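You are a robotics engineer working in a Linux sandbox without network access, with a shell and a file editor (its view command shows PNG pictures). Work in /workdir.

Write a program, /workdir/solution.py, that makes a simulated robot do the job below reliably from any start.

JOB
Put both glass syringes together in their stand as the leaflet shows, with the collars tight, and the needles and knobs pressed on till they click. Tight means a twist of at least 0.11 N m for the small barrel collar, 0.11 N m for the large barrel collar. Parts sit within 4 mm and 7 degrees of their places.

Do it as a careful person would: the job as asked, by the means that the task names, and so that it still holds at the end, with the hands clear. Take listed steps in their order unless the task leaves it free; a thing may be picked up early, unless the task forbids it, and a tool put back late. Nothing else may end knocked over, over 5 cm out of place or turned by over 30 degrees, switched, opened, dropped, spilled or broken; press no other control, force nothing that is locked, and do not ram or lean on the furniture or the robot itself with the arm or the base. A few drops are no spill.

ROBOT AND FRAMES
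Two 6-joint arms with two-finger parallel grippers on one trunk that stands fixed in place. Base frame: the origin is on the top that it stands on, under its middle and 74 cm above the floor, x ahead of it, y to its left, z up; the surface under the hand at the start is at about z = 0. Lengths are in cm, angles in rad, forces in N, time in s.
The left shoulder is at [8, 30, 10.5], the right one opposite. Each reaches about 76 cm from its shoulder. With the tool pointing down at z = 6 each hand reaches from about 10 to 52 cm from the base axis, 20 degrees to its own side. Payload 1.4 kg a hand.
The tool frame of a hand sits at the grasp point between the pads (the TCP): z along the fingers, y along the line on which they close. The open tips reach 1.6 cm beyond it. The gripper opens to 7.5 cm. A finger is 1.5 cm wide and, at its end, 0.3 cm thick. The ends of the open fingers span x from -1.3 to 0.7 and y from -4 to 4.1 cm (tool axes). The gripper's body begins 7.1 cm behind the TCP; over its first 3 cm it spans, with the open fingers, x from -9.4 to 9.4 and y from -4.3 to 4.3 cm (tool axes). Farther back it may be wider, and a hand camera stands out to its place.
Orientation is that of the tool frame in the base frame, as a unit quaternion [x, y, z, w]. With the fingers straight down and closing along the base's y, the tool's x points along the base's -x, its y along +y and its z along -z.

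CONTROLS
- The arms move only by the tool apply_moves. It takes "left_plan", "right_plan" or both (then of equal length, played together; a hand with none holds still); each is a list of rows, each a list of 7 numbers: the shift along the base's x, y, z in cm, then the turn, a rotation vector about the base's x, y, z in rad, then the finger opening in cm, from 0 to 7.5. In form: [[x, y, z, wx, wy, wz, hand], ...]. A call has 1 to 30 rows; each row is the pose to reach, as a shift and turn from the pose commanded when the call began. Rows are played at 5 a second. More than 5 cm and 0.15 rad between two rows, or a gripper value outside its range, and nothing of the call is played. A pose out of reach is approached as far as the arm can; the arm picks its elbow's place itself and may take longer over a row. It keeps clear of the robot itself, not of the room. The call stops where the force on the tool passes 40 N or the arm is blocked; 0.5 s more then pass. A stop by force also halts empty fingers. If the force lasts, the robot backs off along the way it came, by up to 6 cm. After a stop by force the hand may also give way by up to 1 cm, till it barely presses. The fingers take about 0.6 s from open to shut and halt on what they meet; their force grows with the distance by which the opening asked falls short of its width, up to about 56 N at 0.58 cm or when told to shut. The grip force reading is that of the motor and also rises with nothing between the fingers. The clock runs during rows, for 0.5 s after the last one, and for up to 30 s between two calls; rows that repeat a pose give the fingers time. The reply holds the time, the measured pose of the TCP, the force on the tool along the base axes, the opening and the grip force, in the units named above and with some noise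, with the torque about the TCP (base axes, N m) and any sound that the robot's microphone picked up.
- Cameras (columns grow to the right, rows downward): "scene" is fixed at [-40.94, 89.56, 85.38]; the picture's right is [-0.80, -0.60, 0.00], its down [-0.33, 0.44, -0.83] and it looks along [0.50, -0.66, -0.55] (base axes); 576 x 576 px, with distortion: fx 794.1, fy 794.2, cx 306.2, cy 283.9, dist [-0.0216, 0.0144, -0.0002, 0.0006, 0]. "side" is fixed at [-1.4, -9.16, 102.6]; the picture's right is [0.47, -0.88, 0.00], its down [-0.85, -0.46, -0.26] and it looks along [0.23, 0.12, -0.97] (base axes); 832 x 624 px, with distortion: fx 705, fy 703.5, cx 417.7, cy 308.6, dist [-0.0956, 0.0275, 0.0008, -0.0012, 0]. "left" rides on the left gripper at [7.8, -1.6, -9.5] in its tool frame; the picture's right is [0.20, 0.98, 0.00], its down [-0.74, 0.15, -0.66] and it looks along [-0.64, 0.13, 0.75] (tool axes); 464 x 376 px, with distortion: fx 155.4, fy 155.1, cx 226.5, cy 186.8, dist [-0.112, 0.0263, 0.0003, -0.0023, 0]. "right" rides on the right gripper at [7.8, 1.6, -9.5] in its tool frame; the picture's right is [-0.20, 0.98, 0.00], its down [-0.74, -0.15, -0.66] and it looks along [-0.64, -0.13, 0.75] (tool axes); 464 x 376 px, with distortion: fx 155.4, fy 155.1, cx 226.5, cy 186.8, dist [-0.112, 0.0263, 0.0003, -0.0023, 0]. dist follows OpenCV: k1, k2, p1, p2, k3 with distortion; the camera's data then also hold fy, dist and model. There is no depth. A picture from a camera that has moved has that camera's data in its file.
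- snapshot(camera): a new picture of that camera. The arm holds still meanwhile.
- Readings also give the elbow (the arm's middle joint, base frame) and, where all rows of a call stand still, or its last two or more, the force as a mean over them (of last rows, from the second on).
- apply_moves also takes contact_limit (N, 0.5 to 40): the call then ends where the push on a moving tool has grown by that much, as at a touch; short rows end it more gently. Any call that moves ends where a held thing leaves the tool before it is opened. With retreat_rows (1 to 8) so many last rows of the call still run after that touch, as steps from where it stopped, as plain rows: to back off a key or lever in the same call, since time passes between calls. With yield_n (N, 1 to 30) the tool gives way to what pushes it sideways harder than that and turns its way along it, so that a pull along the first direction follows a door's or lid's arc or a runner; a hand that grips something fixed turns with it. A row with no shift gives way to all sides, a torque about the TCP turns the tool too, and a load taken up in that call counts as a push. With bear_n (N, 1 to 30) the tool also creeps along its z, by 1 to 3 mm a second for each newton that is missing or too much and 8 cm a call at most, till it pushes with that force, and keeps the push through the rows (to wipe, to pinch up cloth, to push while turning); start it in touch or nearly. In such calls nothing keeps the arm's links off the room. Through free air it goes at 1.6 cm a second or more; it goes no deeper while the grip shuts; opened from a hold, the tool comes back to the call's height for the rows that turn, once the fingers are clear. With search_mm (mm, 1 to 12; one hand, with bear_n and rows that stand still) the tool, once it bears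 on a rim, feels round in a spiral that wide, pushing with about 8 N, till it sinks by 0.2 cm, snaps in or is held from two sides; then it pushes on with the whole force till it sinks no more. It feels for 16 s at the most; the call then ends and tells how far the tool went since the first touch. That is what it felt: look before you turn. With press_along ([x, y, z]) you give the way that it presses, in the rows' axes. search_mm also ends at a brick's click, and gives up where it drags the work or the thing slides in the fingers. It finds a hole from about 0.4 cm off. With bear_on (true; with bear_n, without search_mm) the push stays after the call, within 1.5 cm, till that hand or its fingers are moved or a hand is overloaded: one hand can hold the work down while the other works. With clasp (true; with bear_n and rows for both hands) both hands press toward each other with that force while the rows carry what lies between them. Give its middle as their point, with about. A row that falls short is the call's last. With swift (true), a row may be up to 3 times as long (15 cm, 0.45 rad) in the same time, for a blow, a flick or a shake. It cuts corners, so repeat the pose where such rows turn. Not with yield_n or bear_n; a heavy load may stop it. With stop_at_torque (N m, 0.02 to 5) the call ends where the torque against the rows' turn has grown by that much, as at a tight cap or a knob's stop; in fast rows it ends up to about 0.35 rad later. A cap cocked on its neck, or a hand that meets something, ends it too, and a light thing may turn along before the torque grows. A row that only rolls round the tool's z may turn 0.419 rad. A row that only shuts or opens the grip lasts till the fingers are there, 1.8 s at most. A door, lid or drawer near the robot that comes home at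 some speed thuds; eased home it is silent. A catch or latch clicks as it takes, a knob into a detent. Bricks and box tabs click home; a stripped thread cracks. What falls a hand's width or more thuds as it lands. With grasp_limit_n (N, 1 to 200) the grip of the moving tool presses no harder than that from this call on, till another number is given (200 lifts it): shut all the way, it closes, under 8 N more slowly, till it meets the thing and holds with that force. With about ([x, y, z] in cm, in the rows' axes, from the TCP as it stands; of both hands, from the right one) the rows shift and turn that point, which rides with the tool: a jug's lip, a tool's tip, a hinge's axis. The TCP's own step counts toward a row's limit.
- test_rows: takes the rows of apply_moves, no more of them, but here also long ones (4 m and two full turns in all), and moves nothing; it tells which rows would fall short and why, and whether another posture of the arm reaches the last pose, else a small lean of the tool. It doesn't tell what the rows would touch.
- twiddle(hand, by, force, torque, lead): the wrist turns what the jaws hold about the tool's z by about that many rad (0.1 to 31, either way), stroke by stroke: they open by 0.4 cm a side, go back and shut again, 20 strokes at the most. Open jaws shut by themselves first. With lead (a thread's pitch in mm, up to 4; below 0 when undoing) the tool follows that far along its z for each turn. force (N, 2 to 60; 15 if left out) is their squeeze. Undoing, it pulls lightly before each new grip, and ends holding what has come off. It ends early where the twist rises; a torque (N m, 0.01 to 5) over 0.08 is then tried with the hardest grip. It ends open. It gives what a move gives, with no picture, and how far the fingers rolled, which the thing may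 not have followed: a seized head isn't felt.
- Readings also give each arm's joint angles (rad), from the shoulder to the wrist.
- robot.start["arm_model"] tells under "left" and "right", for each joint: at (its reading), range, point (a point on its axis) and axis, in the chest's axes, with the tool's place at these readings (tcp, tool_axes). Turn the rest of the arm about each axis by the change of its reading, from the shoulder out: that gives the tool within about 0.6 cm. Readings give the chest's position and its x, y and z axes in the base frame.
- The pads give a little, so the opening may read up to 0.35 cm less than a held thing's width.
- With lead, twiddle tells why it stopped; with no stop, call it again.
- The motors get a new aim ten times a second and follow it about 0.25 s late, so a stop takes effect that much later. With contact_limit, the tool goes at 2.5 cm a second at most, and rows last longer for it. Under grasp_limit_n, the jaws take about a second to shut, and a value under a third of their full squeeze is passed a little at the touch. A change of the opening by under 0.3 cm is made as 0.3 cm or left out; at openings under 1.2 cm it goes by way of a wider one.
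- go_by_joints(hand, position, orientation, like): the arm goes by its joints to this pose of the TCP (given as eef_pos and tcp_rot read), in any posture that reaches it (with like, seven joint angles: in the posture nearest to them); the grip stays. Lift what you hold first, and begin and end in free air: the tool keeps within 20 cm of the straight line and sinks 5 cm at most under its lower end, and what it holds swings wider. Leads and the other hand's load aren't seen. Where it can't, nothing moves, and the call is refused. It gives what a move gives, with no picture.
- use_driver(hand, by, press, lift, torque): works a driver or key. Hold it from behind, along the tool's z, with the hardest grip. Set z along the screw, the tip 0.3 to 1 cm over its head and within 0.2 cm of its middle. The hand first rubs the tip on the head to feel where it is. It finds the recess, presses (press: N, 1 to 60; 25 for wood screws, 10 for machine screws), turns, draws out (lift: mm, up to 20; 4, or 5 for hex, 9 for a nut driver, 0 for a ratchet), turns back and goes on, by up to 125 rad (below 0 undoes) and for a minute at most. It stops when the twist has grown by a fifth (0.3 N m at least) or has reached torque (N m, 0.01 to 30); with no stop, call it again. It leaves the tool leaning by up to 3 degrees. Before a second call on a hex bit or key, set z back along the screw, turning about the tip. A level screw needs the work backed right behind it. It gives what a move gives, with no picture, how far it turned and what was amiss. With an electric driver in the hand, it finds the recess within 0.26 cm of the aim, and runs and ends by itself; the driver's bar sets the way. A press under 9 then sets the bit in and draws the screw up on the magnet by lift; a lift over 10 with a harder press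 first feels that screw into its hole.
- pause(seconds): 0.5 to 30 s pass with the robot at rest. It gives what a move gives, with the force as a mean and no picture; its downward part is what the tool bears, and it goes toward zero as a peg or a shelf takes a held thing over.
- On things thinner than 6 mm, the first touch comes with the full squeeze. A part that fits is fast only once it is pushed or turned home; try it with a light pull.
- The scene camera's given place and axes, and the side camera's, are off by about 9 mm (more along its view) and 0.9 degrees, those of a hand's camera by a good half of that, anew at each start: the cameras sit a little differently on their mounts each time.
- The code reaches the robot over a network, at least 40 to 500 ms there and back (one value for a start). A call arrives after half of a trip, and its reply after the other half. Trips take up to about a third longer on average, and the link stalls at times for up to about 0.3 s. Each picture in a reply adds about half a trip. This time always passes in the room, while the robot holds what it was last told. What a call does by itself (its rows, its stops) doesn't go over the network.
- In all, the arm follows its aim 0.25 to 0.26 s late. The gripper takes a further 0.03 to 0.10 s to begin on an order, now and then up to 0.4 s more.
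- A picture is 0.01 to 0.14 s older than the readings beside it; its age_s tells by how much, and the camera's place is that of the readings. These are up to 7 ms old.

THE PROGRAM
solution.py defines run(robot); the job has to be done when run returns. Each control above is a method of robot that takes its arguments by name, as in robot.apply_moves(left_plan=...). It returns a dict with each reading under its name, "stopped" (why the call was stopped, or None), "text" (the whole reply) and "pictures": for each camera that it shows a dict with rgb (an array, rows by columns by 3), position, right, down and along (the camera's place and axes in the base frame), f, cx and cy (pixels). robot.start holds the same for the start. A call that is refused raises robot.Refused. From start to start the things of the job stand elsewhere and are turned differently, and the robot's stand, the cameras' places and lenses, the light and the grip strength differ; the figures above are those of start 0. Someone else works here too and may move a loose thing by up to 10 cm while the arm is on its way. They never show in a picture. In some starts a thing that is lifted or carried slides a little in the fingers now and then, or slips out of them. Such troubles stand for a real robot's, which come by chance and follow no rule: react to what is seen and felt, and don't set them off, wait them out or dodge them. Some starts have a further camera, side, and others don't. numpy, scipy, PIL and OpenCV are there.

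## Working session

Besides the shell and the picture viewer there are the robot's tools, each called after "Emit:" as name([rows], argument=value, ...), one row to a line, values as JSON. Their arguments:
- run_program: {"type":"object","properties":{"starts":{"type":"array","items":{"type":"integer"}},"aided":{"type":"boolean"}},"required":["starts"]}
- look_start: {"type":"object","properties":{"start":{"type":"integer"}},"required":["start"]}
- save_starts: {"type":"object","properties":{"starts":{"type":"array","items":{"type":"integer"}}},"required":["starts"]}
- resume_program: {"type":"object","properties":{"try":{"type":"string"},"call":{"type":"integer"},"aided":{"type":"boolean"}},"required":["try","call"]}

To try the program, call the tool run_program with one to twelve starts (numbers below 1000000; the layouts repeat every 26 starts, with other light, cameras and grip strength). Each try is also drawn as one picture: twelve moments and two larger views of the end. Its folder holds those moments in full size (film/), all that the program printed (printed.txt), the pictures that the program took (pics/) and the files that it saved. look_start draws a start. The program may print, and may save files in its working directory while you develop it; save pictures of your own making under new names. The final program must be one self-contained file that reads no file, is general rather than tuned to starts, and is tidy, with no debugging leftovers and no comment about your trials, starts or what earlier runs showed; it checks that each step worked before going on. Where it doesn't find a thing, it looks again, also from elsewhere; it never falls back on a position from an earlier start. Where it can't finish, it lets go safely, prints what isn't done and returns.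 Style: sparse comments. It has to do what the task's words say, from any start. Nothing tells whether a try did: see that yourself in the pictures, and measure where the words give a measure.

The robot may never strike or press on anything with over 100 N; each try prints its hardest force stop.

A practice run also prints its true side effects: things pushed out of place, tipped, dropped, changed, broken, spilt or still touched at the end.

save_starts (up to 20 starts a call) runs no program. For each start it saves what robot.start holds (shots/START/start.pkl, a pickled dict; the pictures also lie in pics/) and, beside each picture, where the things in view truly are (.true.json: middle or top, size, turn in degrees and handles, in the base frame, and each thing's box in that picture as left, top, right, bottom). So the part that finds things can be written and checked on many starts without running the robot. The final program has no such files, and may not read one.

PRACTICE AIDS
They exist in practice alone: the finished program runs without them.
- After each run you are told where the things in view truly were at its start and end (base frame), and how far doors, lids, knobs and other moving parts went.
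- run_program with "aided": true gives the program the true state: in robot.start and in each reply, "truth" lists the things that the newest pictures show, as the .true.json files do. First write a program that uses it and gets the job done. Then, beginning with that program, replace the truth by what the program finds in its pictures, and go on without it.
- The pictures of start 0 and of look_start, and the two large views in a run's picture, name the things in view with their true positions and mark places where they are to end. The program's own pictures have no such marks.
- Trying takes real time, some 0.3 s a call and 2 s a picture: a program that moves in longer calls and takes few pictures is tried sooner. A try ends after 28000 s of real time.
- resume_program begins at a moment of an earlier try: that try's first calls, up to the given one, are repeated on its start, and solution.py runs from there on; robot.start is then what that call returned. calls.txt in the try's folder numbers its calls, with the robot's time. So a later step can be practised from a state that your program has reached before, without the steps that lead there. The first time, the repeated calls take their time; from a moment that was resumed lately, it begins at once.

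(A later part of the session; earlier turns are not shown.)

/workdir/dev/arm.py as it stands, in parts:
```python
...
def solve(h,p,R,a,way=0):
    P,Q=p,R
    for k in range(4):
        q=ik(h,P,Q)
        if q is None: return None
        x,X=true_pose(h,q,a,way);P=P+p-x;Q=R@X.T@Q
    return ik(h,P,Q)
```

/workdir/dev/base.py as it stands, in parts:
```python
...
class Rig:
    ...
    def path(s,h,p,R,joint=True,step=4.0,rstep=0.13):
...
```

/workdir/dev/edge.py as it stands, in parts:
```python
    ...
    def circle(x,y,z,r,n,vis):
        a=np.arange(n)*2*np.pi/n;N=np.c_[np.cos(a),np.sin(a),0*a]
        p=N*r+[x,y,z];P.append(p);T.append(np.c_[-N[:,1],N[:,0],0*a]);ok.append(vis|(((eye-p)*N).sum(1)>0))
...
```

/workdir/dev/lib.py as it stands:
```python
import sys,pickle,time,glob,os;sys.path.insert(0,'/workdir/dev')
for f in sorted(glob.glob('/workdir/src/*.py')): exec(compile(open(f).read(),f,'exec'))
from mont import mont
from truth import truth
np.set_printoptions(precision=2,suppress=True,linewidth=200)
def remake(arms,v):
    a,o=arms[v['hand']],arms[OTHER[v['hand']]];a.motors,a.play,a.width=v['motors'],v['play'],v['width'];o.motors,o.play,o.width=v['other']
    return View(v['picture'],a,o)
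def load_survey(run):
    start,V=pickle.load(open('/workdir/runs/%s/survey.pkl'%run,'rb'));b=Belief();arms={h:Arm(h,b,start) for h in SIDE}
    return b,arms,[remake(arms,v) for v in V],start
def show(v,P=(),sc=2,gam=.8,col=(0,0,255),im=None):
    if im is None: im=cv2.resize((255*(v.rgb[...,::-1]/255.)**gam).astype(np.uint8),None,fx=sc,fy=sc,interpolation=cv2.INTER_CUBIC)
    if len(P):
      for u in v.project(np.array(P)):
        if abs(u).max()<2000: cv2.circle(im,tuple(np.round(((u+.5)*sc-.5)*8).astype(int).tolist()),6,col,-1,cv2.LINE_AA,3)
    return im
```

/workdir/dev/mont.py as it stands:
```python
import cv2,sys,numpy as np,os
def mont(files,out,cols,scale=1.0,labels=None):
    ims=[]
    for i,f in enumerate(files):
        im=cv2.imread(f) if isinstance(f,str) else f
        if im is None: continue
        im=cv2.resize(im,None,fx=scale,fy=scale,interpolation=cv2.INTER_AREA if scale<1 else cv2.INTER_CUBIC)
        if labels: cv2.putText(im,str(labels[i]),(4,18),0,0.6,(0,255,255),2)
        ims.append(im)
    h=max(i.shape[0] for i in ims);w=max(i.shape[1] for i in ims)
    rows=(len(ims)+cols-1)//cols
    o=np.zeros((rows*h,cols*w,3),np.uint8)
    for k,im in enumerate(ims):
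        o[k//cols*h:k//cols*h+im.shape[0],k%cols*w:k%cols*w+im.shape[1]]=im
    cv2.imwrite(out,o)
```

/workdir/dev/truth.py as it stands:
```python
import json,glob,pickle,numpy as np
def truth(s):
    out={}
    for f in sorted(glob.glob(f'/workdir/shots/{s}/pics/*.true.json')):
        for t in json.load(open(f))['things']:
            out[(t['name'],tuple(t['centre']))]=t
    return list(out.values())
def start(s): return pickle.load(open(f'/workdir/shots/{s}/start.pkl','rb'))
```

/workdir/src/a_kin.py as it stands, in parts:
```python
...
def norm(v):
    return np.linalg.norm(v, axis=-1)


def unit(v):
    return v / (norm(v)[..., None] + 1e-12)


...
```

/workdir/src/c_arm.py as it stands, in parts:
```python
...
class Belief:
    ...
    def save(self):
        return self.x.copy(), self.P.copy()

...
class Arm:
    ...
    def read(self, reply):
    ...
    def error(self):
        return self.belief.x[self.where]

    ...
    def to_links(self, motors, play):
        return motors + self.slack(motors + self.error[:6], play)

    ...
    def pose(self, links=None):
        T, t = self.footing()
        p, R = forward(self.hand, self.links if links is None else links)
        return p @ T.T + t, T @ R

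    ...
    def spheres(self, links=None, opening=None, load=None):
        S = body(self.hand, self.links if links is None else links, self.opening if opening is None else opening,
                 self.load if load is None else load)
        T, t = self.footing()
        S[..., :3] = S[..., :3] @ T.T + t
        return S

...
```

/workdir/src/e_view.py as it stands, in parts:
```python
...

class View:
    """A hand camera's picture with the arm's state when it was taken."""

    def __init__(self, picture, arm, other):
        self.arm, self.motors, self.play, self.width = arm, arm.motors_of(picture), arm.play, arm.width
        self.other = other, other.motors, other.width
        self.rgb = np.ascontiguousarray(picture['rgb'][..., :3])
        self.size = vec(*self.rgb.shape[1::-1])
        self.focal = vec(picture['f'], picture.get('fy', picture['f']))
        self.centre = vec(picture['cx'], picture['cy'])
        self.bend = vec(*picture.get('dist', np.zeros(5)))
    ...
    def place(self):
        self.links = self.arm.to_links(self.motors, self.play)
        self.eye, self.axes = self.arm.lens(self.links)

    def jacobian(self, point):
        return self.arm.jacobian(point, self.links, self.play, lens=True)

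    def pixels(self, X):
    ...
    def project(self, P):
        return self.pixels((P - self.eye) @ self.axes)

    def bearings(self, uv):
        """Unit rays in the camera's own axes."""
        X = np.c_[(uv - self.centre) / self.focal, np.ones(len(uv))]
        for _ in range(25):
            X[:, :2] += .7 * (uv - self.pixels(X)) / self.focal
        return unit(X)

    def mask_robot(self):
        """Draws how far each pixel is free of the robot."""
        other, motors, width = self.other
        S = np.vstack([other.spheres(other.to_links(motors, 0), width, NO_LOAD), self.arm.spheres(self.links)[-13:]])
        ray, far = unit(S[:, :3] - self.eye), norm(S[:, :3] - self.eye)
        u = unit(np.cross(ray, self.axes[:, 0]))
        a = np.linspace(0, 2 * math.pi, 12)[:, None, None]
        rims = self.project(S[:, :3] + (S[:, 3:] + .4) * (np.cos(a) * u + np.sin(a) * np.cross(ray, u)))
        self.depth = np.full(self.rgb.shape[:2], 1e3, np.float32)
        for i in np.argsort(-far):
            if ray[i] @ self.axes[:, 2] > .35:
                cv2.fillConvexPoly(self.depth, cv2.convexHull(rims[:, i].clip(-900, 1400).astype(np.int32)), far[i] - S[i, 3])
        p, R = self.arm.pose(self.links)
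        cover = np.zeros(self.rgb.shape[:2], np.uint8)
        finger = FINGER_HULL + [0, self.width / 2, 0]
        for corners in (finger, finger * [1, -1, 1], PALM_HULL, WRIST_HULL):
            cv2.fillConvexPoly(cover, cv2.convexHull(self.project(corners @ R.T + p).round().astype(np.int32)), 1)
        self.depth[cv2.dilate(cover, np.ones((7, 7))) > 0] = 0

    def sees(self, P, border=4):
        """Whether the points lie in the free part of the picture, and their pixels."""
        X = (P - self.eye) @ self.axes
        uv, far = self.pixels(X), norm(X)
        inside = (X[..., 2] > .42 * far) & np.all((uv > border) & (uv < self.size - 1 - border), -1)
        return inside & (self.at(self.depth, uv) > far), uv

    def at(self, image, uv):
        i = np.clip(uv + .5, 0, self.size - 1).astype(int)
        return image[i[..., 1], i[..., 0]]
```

View /workdir/v/a.png

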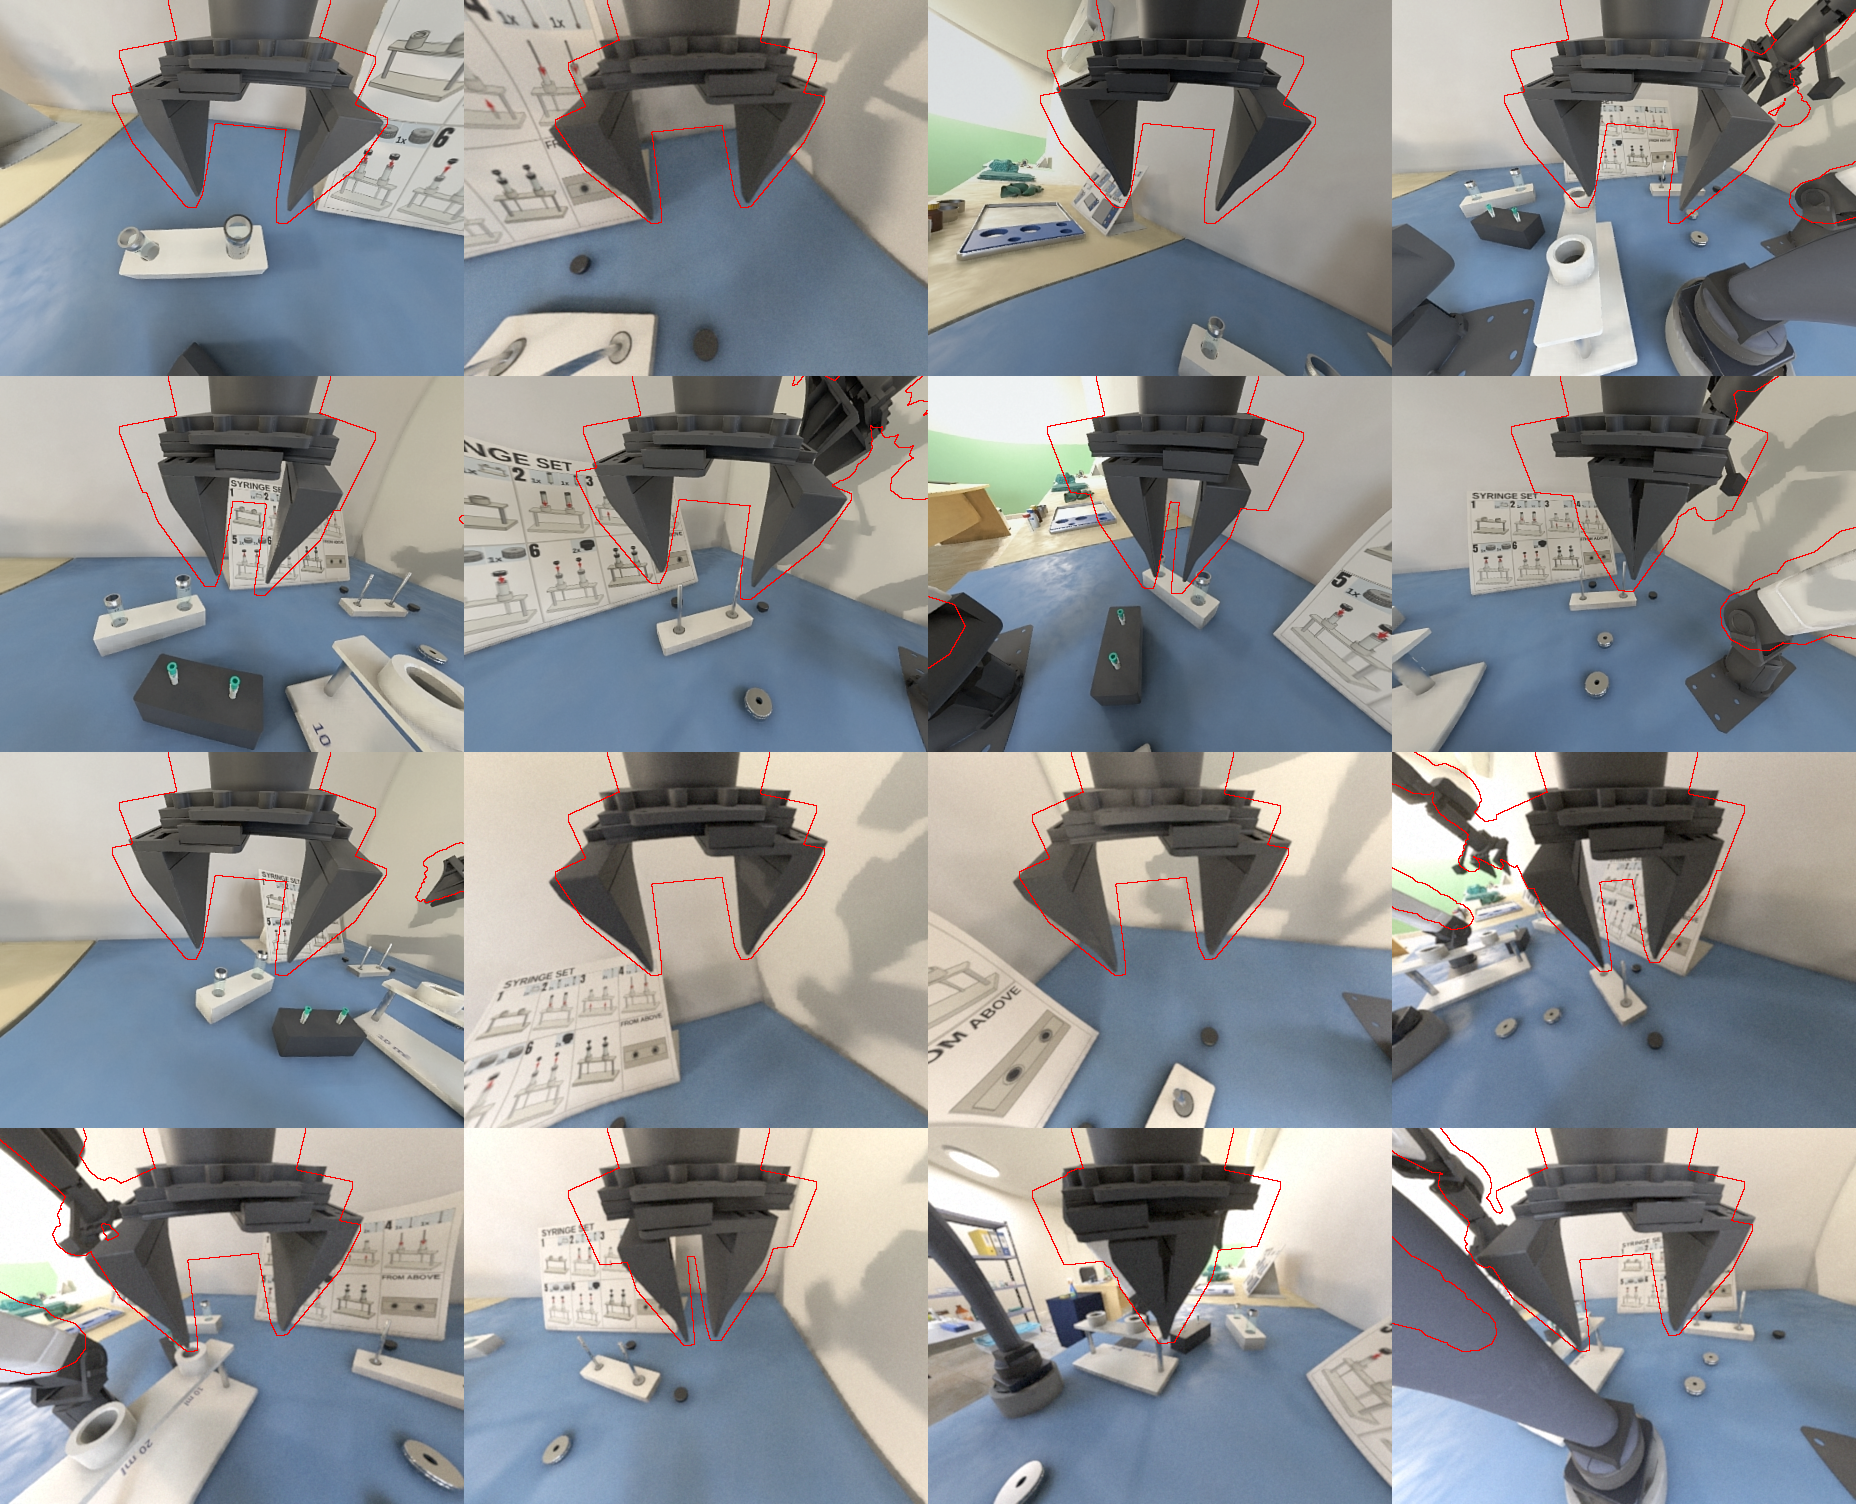

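```bash
cd /workdir; python3 - <<'E'
s=open('src/e_view.py').read()
s=s.replace('''        S = np.vstack([other.spheres(other.to_links(motors, 0), width, NO_LOAD), self.arm.spheres(self.links)[-13:]])
''','''        S = np.vstack([other.spheres(other.to_links(motors, 0), width, NO_LOAD), self.arm.spheres(self.links)[-13:], TRUNK])
''').replace('''

class View:''','''TRUNK = np.array([(6, y, z, 4) for y in (-30, 30) for z in (3, 7, 11)] + [(0, 0, 3, 5)]
                 + [(-.42 * h, 0, 8 + h, 3) for h in np.arange(0, 40, 1.5)])


class View:''')
s=s.replace("ray[i] @ self.axes[:, 2] > .35","ray[i] @ self.axes[:, 2] > .25")
s=s.replace("rims = self.project(S[:, :3] + (S[:, 3:] + .4) * (np.cos(a) * u + np.sin(a) * np.cross(ray, u)))",
"wide = np.tan(np.arcsin(np.minimum((S[:, 3] + .4) / far, .9)))[:, None]\n        rims = self.pixels((ray + wide * (np.cos(a) * u + np.sin(a) * np.cross(ray, u))) @ self.axes)")
s+='''
    def peaks(self, uv, normals, reach, rising=False, keep=4):
        """Offsets and strengths of the clearest edges across each point; rising ones lead from dark to bright."""
        offsets = np.arange(-reach - 1, reach + 1.01, .5)
        line = uv[:, None] + offsets[:, None] * normals[:, None]
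        maps = [(line + k * normals[:, None, ::-1] * [-1, 1]).astype(np.float32) for k in (-1, 0, 1)]
        S = sum(cv2.remap(self.smooth, m, None, cv2.INTER_CUBIC, borderMode=cv2.BORDER_REPLICATE) for m in maps) / 3
        G = S[:, 2:] - S[:, :-2]
        G = np.where(S[:, :-2].max(2) < 130, G.max(2) - 6, 0) if rising else np.sqrt((G * G).mean(2) + 2 * G.var(2))
        a, b, c = G[:, :-2], G[:, 1:-1], G[:, 2:]
        places = offsets[2:-2] + .25 * (a - c) / np.minimum(a - 2 * b + c, -1e-6)
        strength = np.where((b > a) & (b >= c) & (b > 3), np.minimum(b / 25, 1), 0)
        best = np.argsort(-strength * b, 1)[:, :keep]
        return np.take_along_axis(places, best, 1), np.take_along_axis(strength, best, 1)

    def edges(self, P, T, origin):
        """Pixels and normals of edge points, and how far a shift or turn about origin moves them across."""
        uv = self.project(P)
        normals = unit(self.project(P + .02 * T) - uv)[:, ::-1] * [-1, 1]
        g = ((self.project(P[:, None] + 1e-3 * np.eye(3)) - uv[:, None]) * normals[:, None]).sum(-1) * 1e3
        return uv, normals, np.c_[g, np.cross(P - origin, g)]

    def features(self):
        grey = cv2.cvtColor(self.rgb, cv2.COLOR_RGB2GRAY)
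        grey = np.clip(grey * (200.0 / max(np.percentile(grey, 90), 1)), 0, 255).astype(np.uint8)
        free = cv2.erode((self.depth > 500).astype(np.uint8), np.ones((15, 15)))
        points, looks = cv2.SIFT_create(contrastThreshold=.02).detectAndCompute(grey, free)
        if len(points) < 2:
            return np.zeros((2, 3)), np.zeros((2, 128))
        return self.bearings(np.array([p.pt for p in points])), np.sqrt(looks / looks.sum(1, keepdims=True))

    def colours(self):
        """Per pixel: how surely it is the blue table, and how bright it is beside the table."""
        rgb = self.smooth + 8
        tint, light = np.log(rgb[..., 2] / rgb[..., 0]), np.log(rgb[..., 0] + rgb[..., 1])
        seen, uv = self.sees(TABLE_CELLS)
        samples = self.at(tint, uv[seen])
        blue = np.median(samples[samples > .35]) if (samples > .35).sum() > 10 else .7
        table = np.clip((tint - .42 * blue) / (.2 * blue), 0, 1) * (rgb[..., 1] > rgb[..., 0] * 1.08) * (self.depth > 500)
        table = table.astype(np.float32)
        usual = (light * table).sum() / (table.sum() + 1)
        near = (cv2.GaussianBlur(light * table, (0, 0), 20) + .01 * usual) / (cv2.GaussianBlur(table, (0, 0), 20) + .01)
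        return table, light - near
'''
s=s.replace('''TRUNK =''','''TABLE_CELLS = np.array(list(itertools.product(np.arange(2, 60, 2.5), np.arange(-60, 56, 2.5), [0])))
TRUNK =''')
open('src/e_view.py','w').write(s)
E
cat > src/e_wfit.py <<'E'


# ---------------------------------------------------------------- fitting the belief to pictures

FINGER_EDGES = np.array([(-.582, 0, 1.306, -4.273, .02, -3.697), (.756, 1.941, -4.339, .77, .76, -1.552),
                         (.87, .482, -.596, .801, .191, 1.202)]).reshape(-1, 2, 3)
NEAR_FINGER_EDGES = np.array([(.715, 2.282, -6.792, .782, 2.206, -5.197), (.684, -2.41, -6.433, .668, -3.201, -6.445),
                              (.45, .119, 1.592, .048, .091, 1.59)]).reshape(-1, 2, 3)
WRIST_EDGES = np.array([(-3.192, 2.596, -10.066, -3.017, 2.528, -8.862), (-3.98, -2.784, -8.782, -3.861, -2.792, -9.934),
                        (.005, -.439, -7.112, -.092, -2.767, -7.073)]).reshape(-1, 2, 3)


def hand_edges(hand, width):
    """Points and tangents of the hand's silhouette in its own camera, in tool axes."""
    out = [0, width / 2, 0]
    near = np.vstack([(FINGER_EDGES + out)[[width > 3, True, True]], (NEAR_FINGER_EDGES + out)[[True, width > 3, width > 3]],
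                      WRIST_EDGES[[True, True, width > 6]]])
    far = (FINGER_EDGES + out)[[width > 6, width > 3, width > 6], ::-1] * [1, -1, 1]
    ends = (np.vstack([near, far]) * [1, SIDE[hand], 1])[:, ::SIDE[hand]]
    P = [np.linspace(a, b, max(3, int(3 * norm(b - a)))) for a, b in ends]
    return np.vstack(P), np.repeat(unit(ends[:, 1] - ends[:, 0]), [len(p) for p in P], 0)


def assign(places, strength, expected, spread):
    """Where each edge is taken to be, and how surely."""
    w = strength * np.exp(-.5 * ((places - expected[:, None]) / np.reshape(spread, (-1, 1))) ** 2)
    return (w * places).sum(1) / (w.sum(1) + 1e-9), w.sum(1) / (w.sum(1) + .15)


def fit_edges(belief, K, noise, sample, rising=False):
    """Updates the belief by edges. K gives the shifts and turns of bodies against the camera, noise what it
    leaves out; sample(reach) gives the edges' Jacobian in those terms and the candidates across them."""
    x0, C = belief.x.copy(), K @ belief.P @ K.T + np.diag(noise ** 2)
    z, g = np.zeros(len(K)), np.zeros(len(K))
    for share in (1, .5, .2):
        J, search = sample()
        if not len(J):
            return
        doubt = np.minimum(np.sqrt(((J @ C) * J).sum(1)), 6)
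        places, strength = search(math.ceil(3 + 2 * share * doubt.max()))
        places = places + (J @ (K @ (belief.x - x0)))[:, None]
        for k in (1, .85, .7, .55, .45, .35):
            spread = .6 + share * k * doubt
            y, w = assign(places, strength, J @ z, spread)
            w = w / (2 * spread ** 2)
            H = J.T @ (J * w[:, None])
            M = np.linalg.inv(np.eye(len(K)) + H @ C)
            g = M @ (J.T @ (w * y))
            z = C @ g
        belief.x = x0 + belief.P @ K.T @ g
    gain = belief.P @ K.T
    belief.P = belief.P - gain @ M @ H @ gain.T
    belief.P = (belief.P + belief.P.T) / 2


def fit_hand(view):
    """Finds how the camera sits on the hand."""
    arm = view.arm
    P, T = hand_edges(arm.hand, view.width)
    tcp = arm.pose(view.links)[0]

    def sample():
        view.place()
        p, R = arm.pose(view.links)
        uv, normals, J = view.edges(P @ R.T + p, T @ R.T, p)
        return J, lambda reach: view.peaks(uv, normals, reach, rising=True)

    fit_edges(arm.belief, arm.jacobian(tcp, view.links, view.play) - view.jacobian(tcp), np.repeat([.02, .001], 3), sample)


def match_views(views, belief):
    """Finds the arms' errors from features that several pictures share."""
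    features, pairs = [view.features() for view in views], []
    for i, j in itertools.combinations(range(len(views)), 2):
        alike = features[i][1] @ features[j][1].T
        mate, top = alike.argmax(1), np.sort(alike, 1)[:, -2:]
        sure = (alike.argmax(0)[mate] == np.arange(len(mate))) & (1 - top[:, 1] < .6 * (1 - top[:, 0]))
        pairs += [(i, j, *features[i][0][k], *features[j][0][mate[k]]) for k in np.flatnonzero(sure)]
    if len(pairs) < 20:
        return
    pairs = np.array(pairs)
    i, j = pairs[:, :2].astype(int).T
    crowd = np.bincount(i * len(views) + j)[i * len(views) + j]
    x0, P0 = belief.save()
    for spread in vec(5, 4, 3, 2, 1.5, 1, .7, .5, .4, .3, .3) * DEG:
        for view in views:
            view.place()
        eyes, axes = np.array([v.eye for v in views]), np.array([v.axes for v in views])
        K = np.array([v.jacobian(v.eye) for v in views])
        a, b = (axes[i] @ pairs[:, 2:5, None])[..., 0], (axes[j] @ pairs[:, 5:, None])[..., 0]
        base, n = eyes[j] - eyes[i], np.cross(a, b)
        scale = np.hypot(norm(np.cross(base, a)), norm(np.cross(base, b))) / math.sqrt(2) + 1e-6
        miss = (base * n).sum(1) / scale
        J = (np.einsum('na,nab->nb', np.c_[-n, np.cross(a, np.cross(b, base))], K[i])
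             + np.einsum('na,nab->nb', np.c_[n, np.cross(b, np.cross(base, a))], K[j])) / scale[:, None]
        w = 1 / (1 + (miss / spread) ** 2 / 2) ** 2 / spread ** 2 / (3 + crowd / 15)
        belief.P = np.linalg.solve(np.eye(len(x0)) + P0 @ J.T @ (J * w[:, None]), P0)
        belief.x = x0 + belief.P @ J.T @ (w * (J @ (belief.x - x0) - miss))
    for view in views:
        view.place()
E
cat > dev/t2.py <<'E'
from lib import *
ims=[]
CELL=.25;X,Y=np.meshgrid(np.arange(-5,85,CELL),np.arange(-85,70,CELL),indexing='ij')
for st in (26,28,35,36,44,46,49,30):
    t=time.time();b,arms,V,start=load_survey('018_start%d'%st)
    for v in V: fit_hand(v)
    print(st,[(a.error[16:]/np.repeat([1,DEG],3),np.sqrt(np.diag(b.P))[a.where][16:]/np.repeat([1,DEG],3)) for a in arms.values()])
    match_views(V,b)
    for v in V: v.mask_robot()
    t1=time.time();blue=np.zeros(X.shape);n=blue.copy();L=blue.copy()
    for v in V:
        tab,light=v.colours();ok,uv=v.sees(np.dstack([X,Y,0*X+1.3]));ok&=norm(np.dstack([X,Y])-v.eye[:2])<2.6*v.eye[2]
        blue=np.maximum(blue,ok*v.at(tab,uv));n+=ok;L+=ok*v.at(light,uv)
    g=np.clip(110+90*L/np.maximum(n,1),0,255)*(1-blue)
    im=np.dstack([g+blue*200,g+blue*80,g+(n==0)*100]).clip(0,255).astype(np.uint8)
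    for k in truth(st%26): cv2.circle(im,(int((k['centre'][1]+85)/CELL),int((k['centre'][0]+5)/CELL)),1,(0,0,255),-1)
    ims.append(im[::-1,::-1]);print('%.1f %.1f'%(t1-t,time.time()-t1))
mont(ims,'/workdir/v/a.png',3,1)
E
cd dev; python3 t2.py
```

```text
26 [(array([ 0.28,  0.41,  0.41, -0.42,  0.14,  0.25]), array([0.02, 0.04, 0.02, 0.08, 0.15, 0.19])), (array([-0.67, -0.17,  0.71,  0.18, -0.21,  0.28]), array([0.02, 0.04, 0.02, 0.08, 0.14, 0.18]))]
1.5 0.7
28 [(array([-0.04,  0.06,  0.03, -0.85,  0.03, -0.25]), array([0.02, 0.04, 0.02, 0.08, 0.15, 0.2 ])), (array([-0.79, -0.11,  1.02,  0.22, -0.36,  0.64]), array([0.02, 0.04, 0.02, 0.08, 0.14, 0.18]))]
0.9 0.7
35 [(array([ 0.18,  0.45,  0.12, -0.28, -0.16, -0.44]), array([0.02, 0.04, 0.02, 0.08, 0.16, 0.2 ])), (array([-0.25,  0.02, -0.07,  0.13, -0.07,  0.01]), array([0.02, 0.04, 0.02, 0.08, 0.14, 0.19]))]
0.9 0.7
36 [(array([-0.66, -0.02,  0.59,  0.04, -0.22, -0.61]), array([0.02, 0.04, 0.02, 0.08, 0.14, 0.19])), (array([-0.16,  0.53, -0.1 ,  0.68,  0.15,  0.7 ]), array([0.02, 0.04, 0.02, 0.08, 0.15, 0.2 ]))]
1.0 0.7
44 [(array([ 0.44,  0.65,  0.01, -0.23,  0.29, -1.11]), array([0.02, 0.05, 0.02, 0.08, 0.16, 0.2 ])), (array([-0.06, -0.4 ,  0.25,  0.12, -0.55, -0.39]), array([0.02, 0.04, 0.02, 0.08, 0.15, 0.19]))]
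0.9 0.7
46 [(array([ 0.65, -0.14, -1.02, -0.28,  0.04, -0.56]), array([0.03, 0.05, 0.02, 0.09, 0.17, 0.21])), (array([-0.24,  0.27,  0.27,  0.57,  0.21,  0.62]), array([0.02, 0.04, 0.02, 0.08, 0.14, 0.19]))]
1.0 0.7
49 [(array([ 0.07, -0.13,  0.06, -0.18, -0.38, -0.62]), array([0.02, 0.04, 0.02, 0.08, 0.15, 0.2 ])), (array([ 0.49, -0.43,  0.35,  0.04,  0.21,  0.62]), array([0.02, 0.05, 0.02, 0.08, 0.17, 0.2 ]))]
1.1 0.7
30 [(array([-0.15, -0.61, -0.2 , -0.97, -0.3 , -0.62]), array([0.02, 0.04, 0.02, 0.08, 0.15, 0.2 ])), (array([-0.64, -0.08, -0.31,  0.36,  0.01,  0.25]), array([0.02, 0.04, 0.02, 0.09, 0.15, 0.19]))]
1.1 0.7
```

View /workdir/v/a.png

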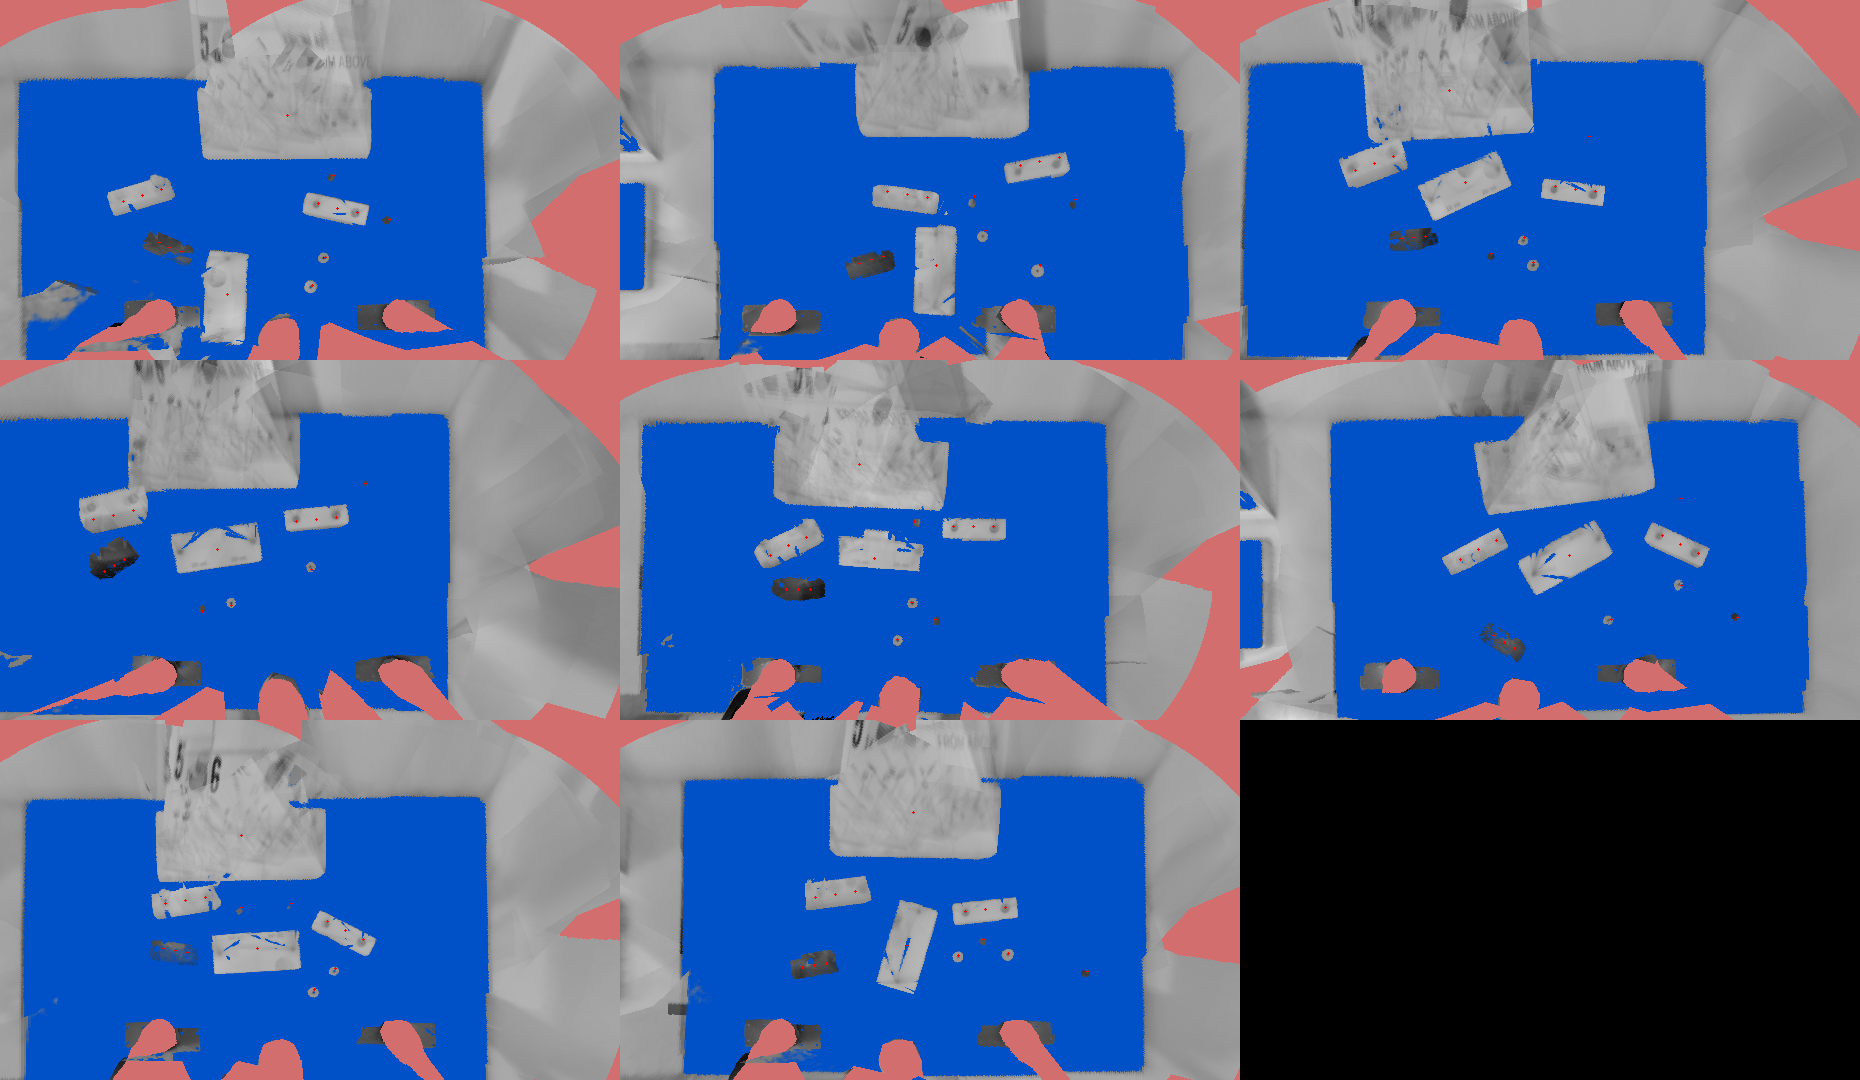

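```bash
cd /workdir; ls runs/005_start4/pics | head -50 | tr '\n' ' '; ls runs/006_start4/pics | wc -l; for r in 009 010 011 012 013 014; do echo $r $(ls runs/${r}_start4/pics | wc -l); done; python3 - <<'E'
import sys,glob;sys.path.insert(0,'dev')
from mont import mont
import cv2
F=[f for r in('005','006','010','011','013') for f in sorted(glob.glob('runs/%s_start4/pics/*.png'%r)) if 'left' in f or 'right' in f]
print(len(F))
mont([cv2.imread(f)[::-1,::-1][130:].copy() for f in F[:84]],'v/a.png',7,.58,[f[6:8]+'/'+f.split('/')[-1][:5] for f in F])
E
```

```text
000_left.json 000_left.png 000_right.json 000_right.png 000_scene.json 000_scene.png 000_side.json 000_side.png 002_left.json 002_left.png 004_right.json 004_right.png 008_right.json 008_right.png 010_right.json 010_right.png 012_left.json 012_left.png 013_side.json 013_side.png 014_scene.json 014_scene.png 016_right.json 016_right.png 018_right.json 018_right.png 022_left.json 022_left.png 024_left.json 024_left.png 027_left.json 027_left.png 029_left.json 029_left.png 033_left.json 033_left.png 035_left.json 035_left.png 040_left.json 040_left.png 042_left.json 042_left.png 047_left.json 047_left.png 049_left.json 049_left.png 055_right.json 055_right.png 057_right.json 057_right.png 42
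009 80
010 30
011 18
012 14
013 14
014 4
72
```

View /workdir/v/a.png

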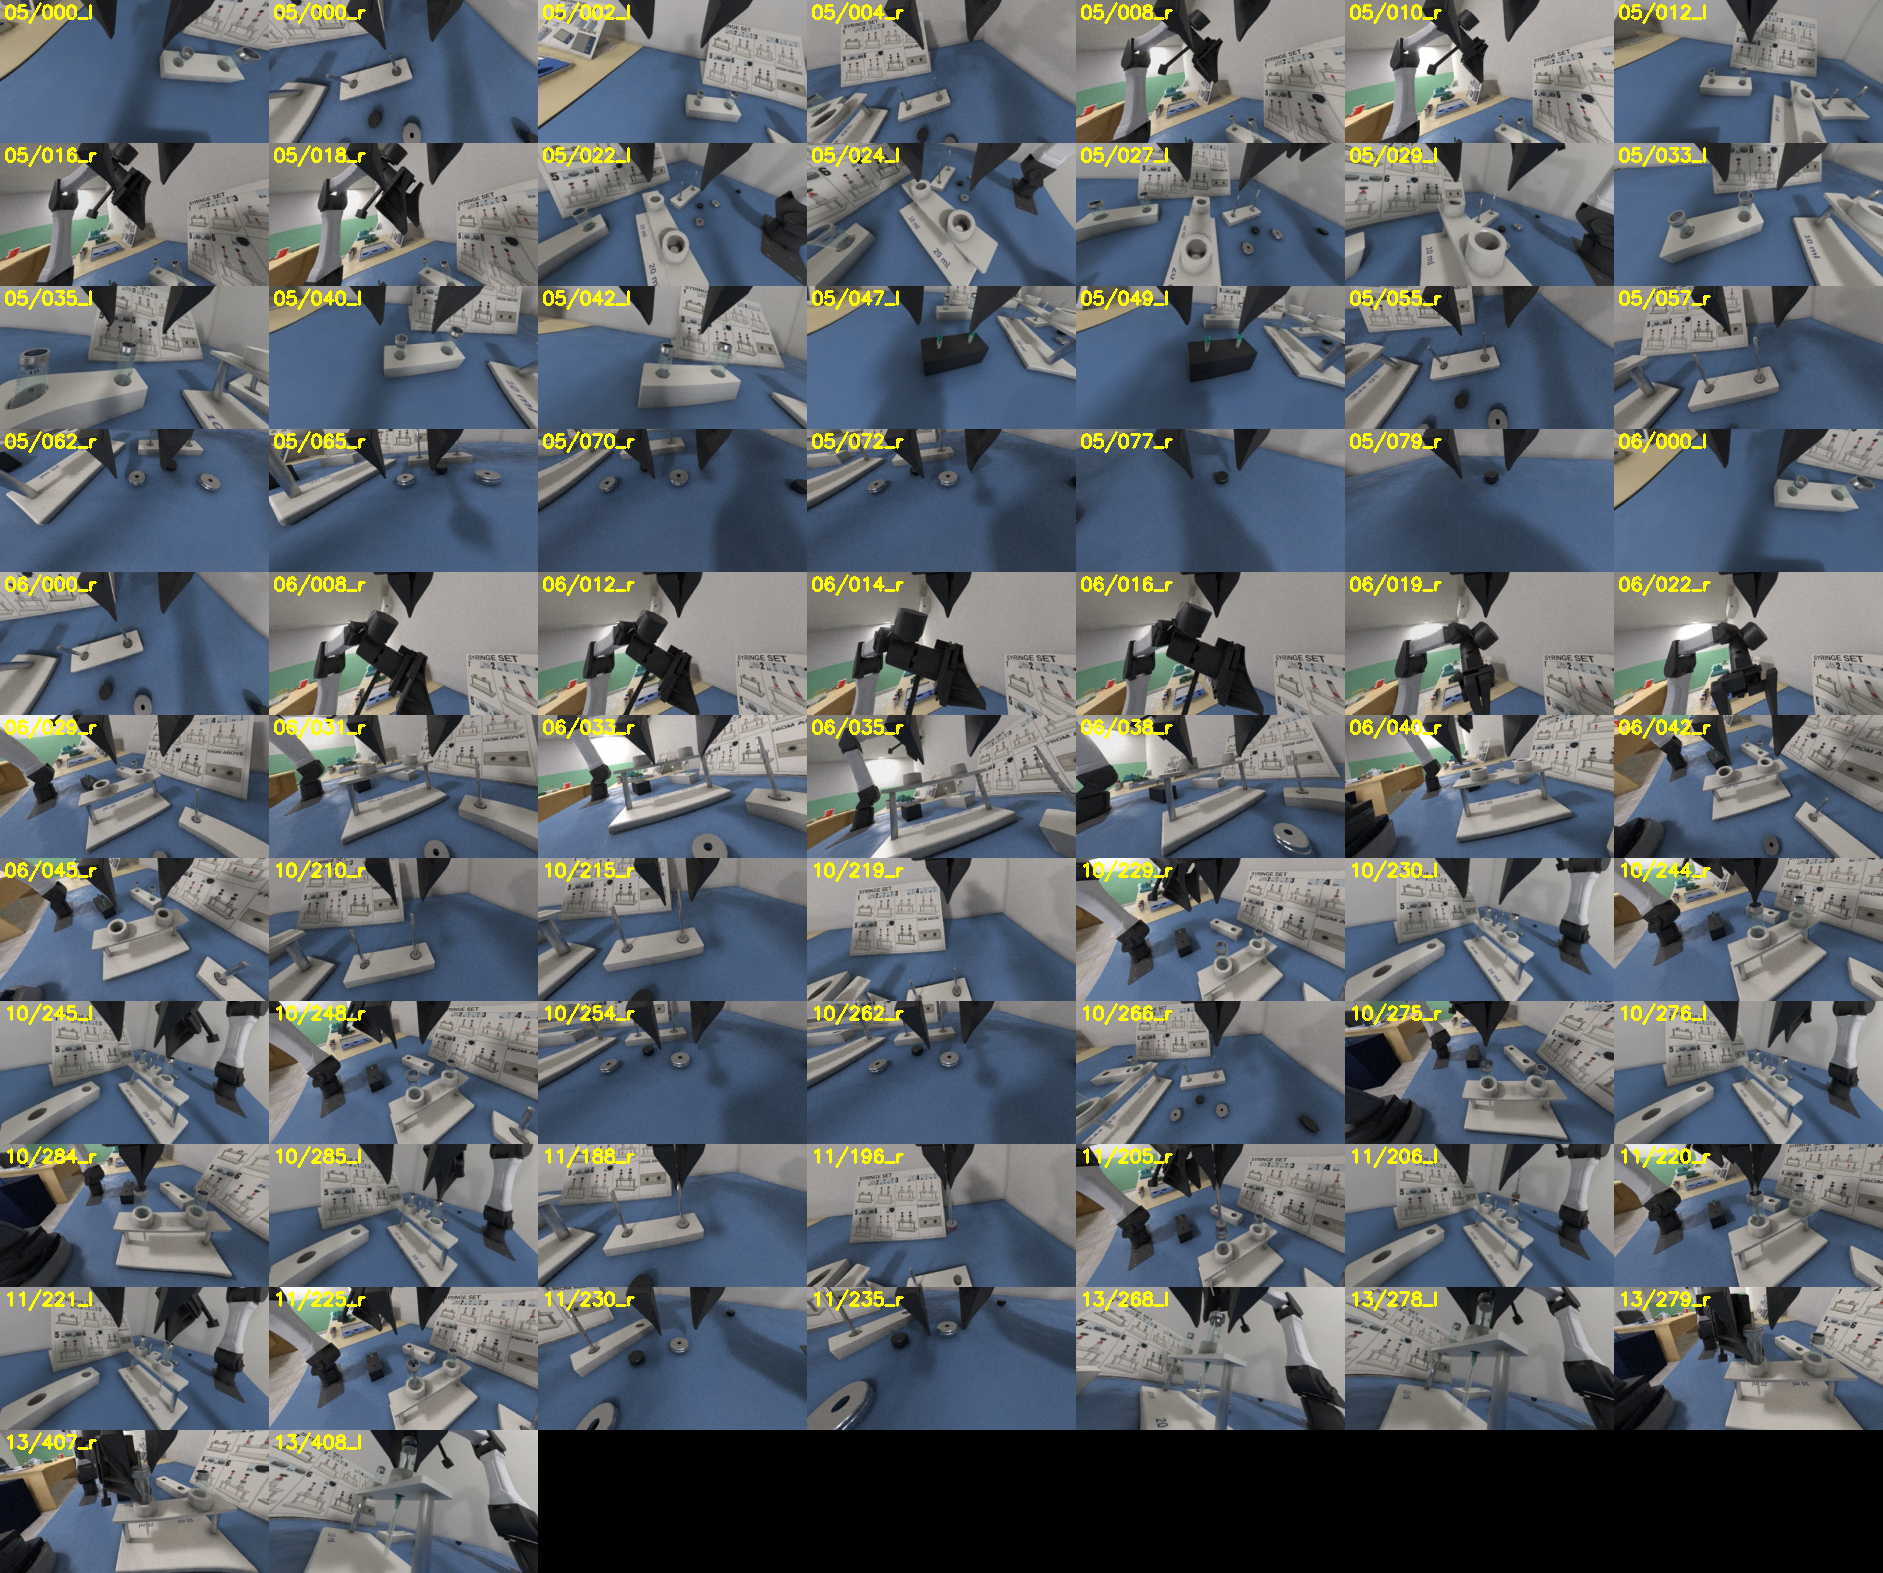

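```bash
cd /workdir; python3 - <<'E'
import sys,glob;sys.path.insert(0,'dev')
from mont import mont
import cv2,numpy as np
def c(r,n,x,y,w=110):
    im=cv2.imread('runs/0%s_start4/pics/%s.png'%(r,n))[::-1,::-1];x=min(max(x-w//2,0),464-w);y=min(max(y-w//2,0),376-w)
    im=im[y:y+w,x:x+w].astype(float);im=(255*(im/np.percentile(im,99.5)).clip(0,1)**.75).astype(np.uint8)
    return cv2.resize(im,(460,460),interpolation=cv2.INTER_CUBIC)
mont([c('05','035_left',55,285,130),c('05','035_left',220,262),c('05','049_left',240,228),c('06','033_right',385,215,160),c('06','038_right',380,335),c('11','235_right',195,215),c('11','205_right',245,255,140),c('11','225_right',250,245),c('13','268_left',240,195,130),c('13','268_left',225,295,140),c('11','196_right',250,230,120),c('10','275_right',245,225)],'v/a.png',4,1)
E
```

```text
(no output)
```

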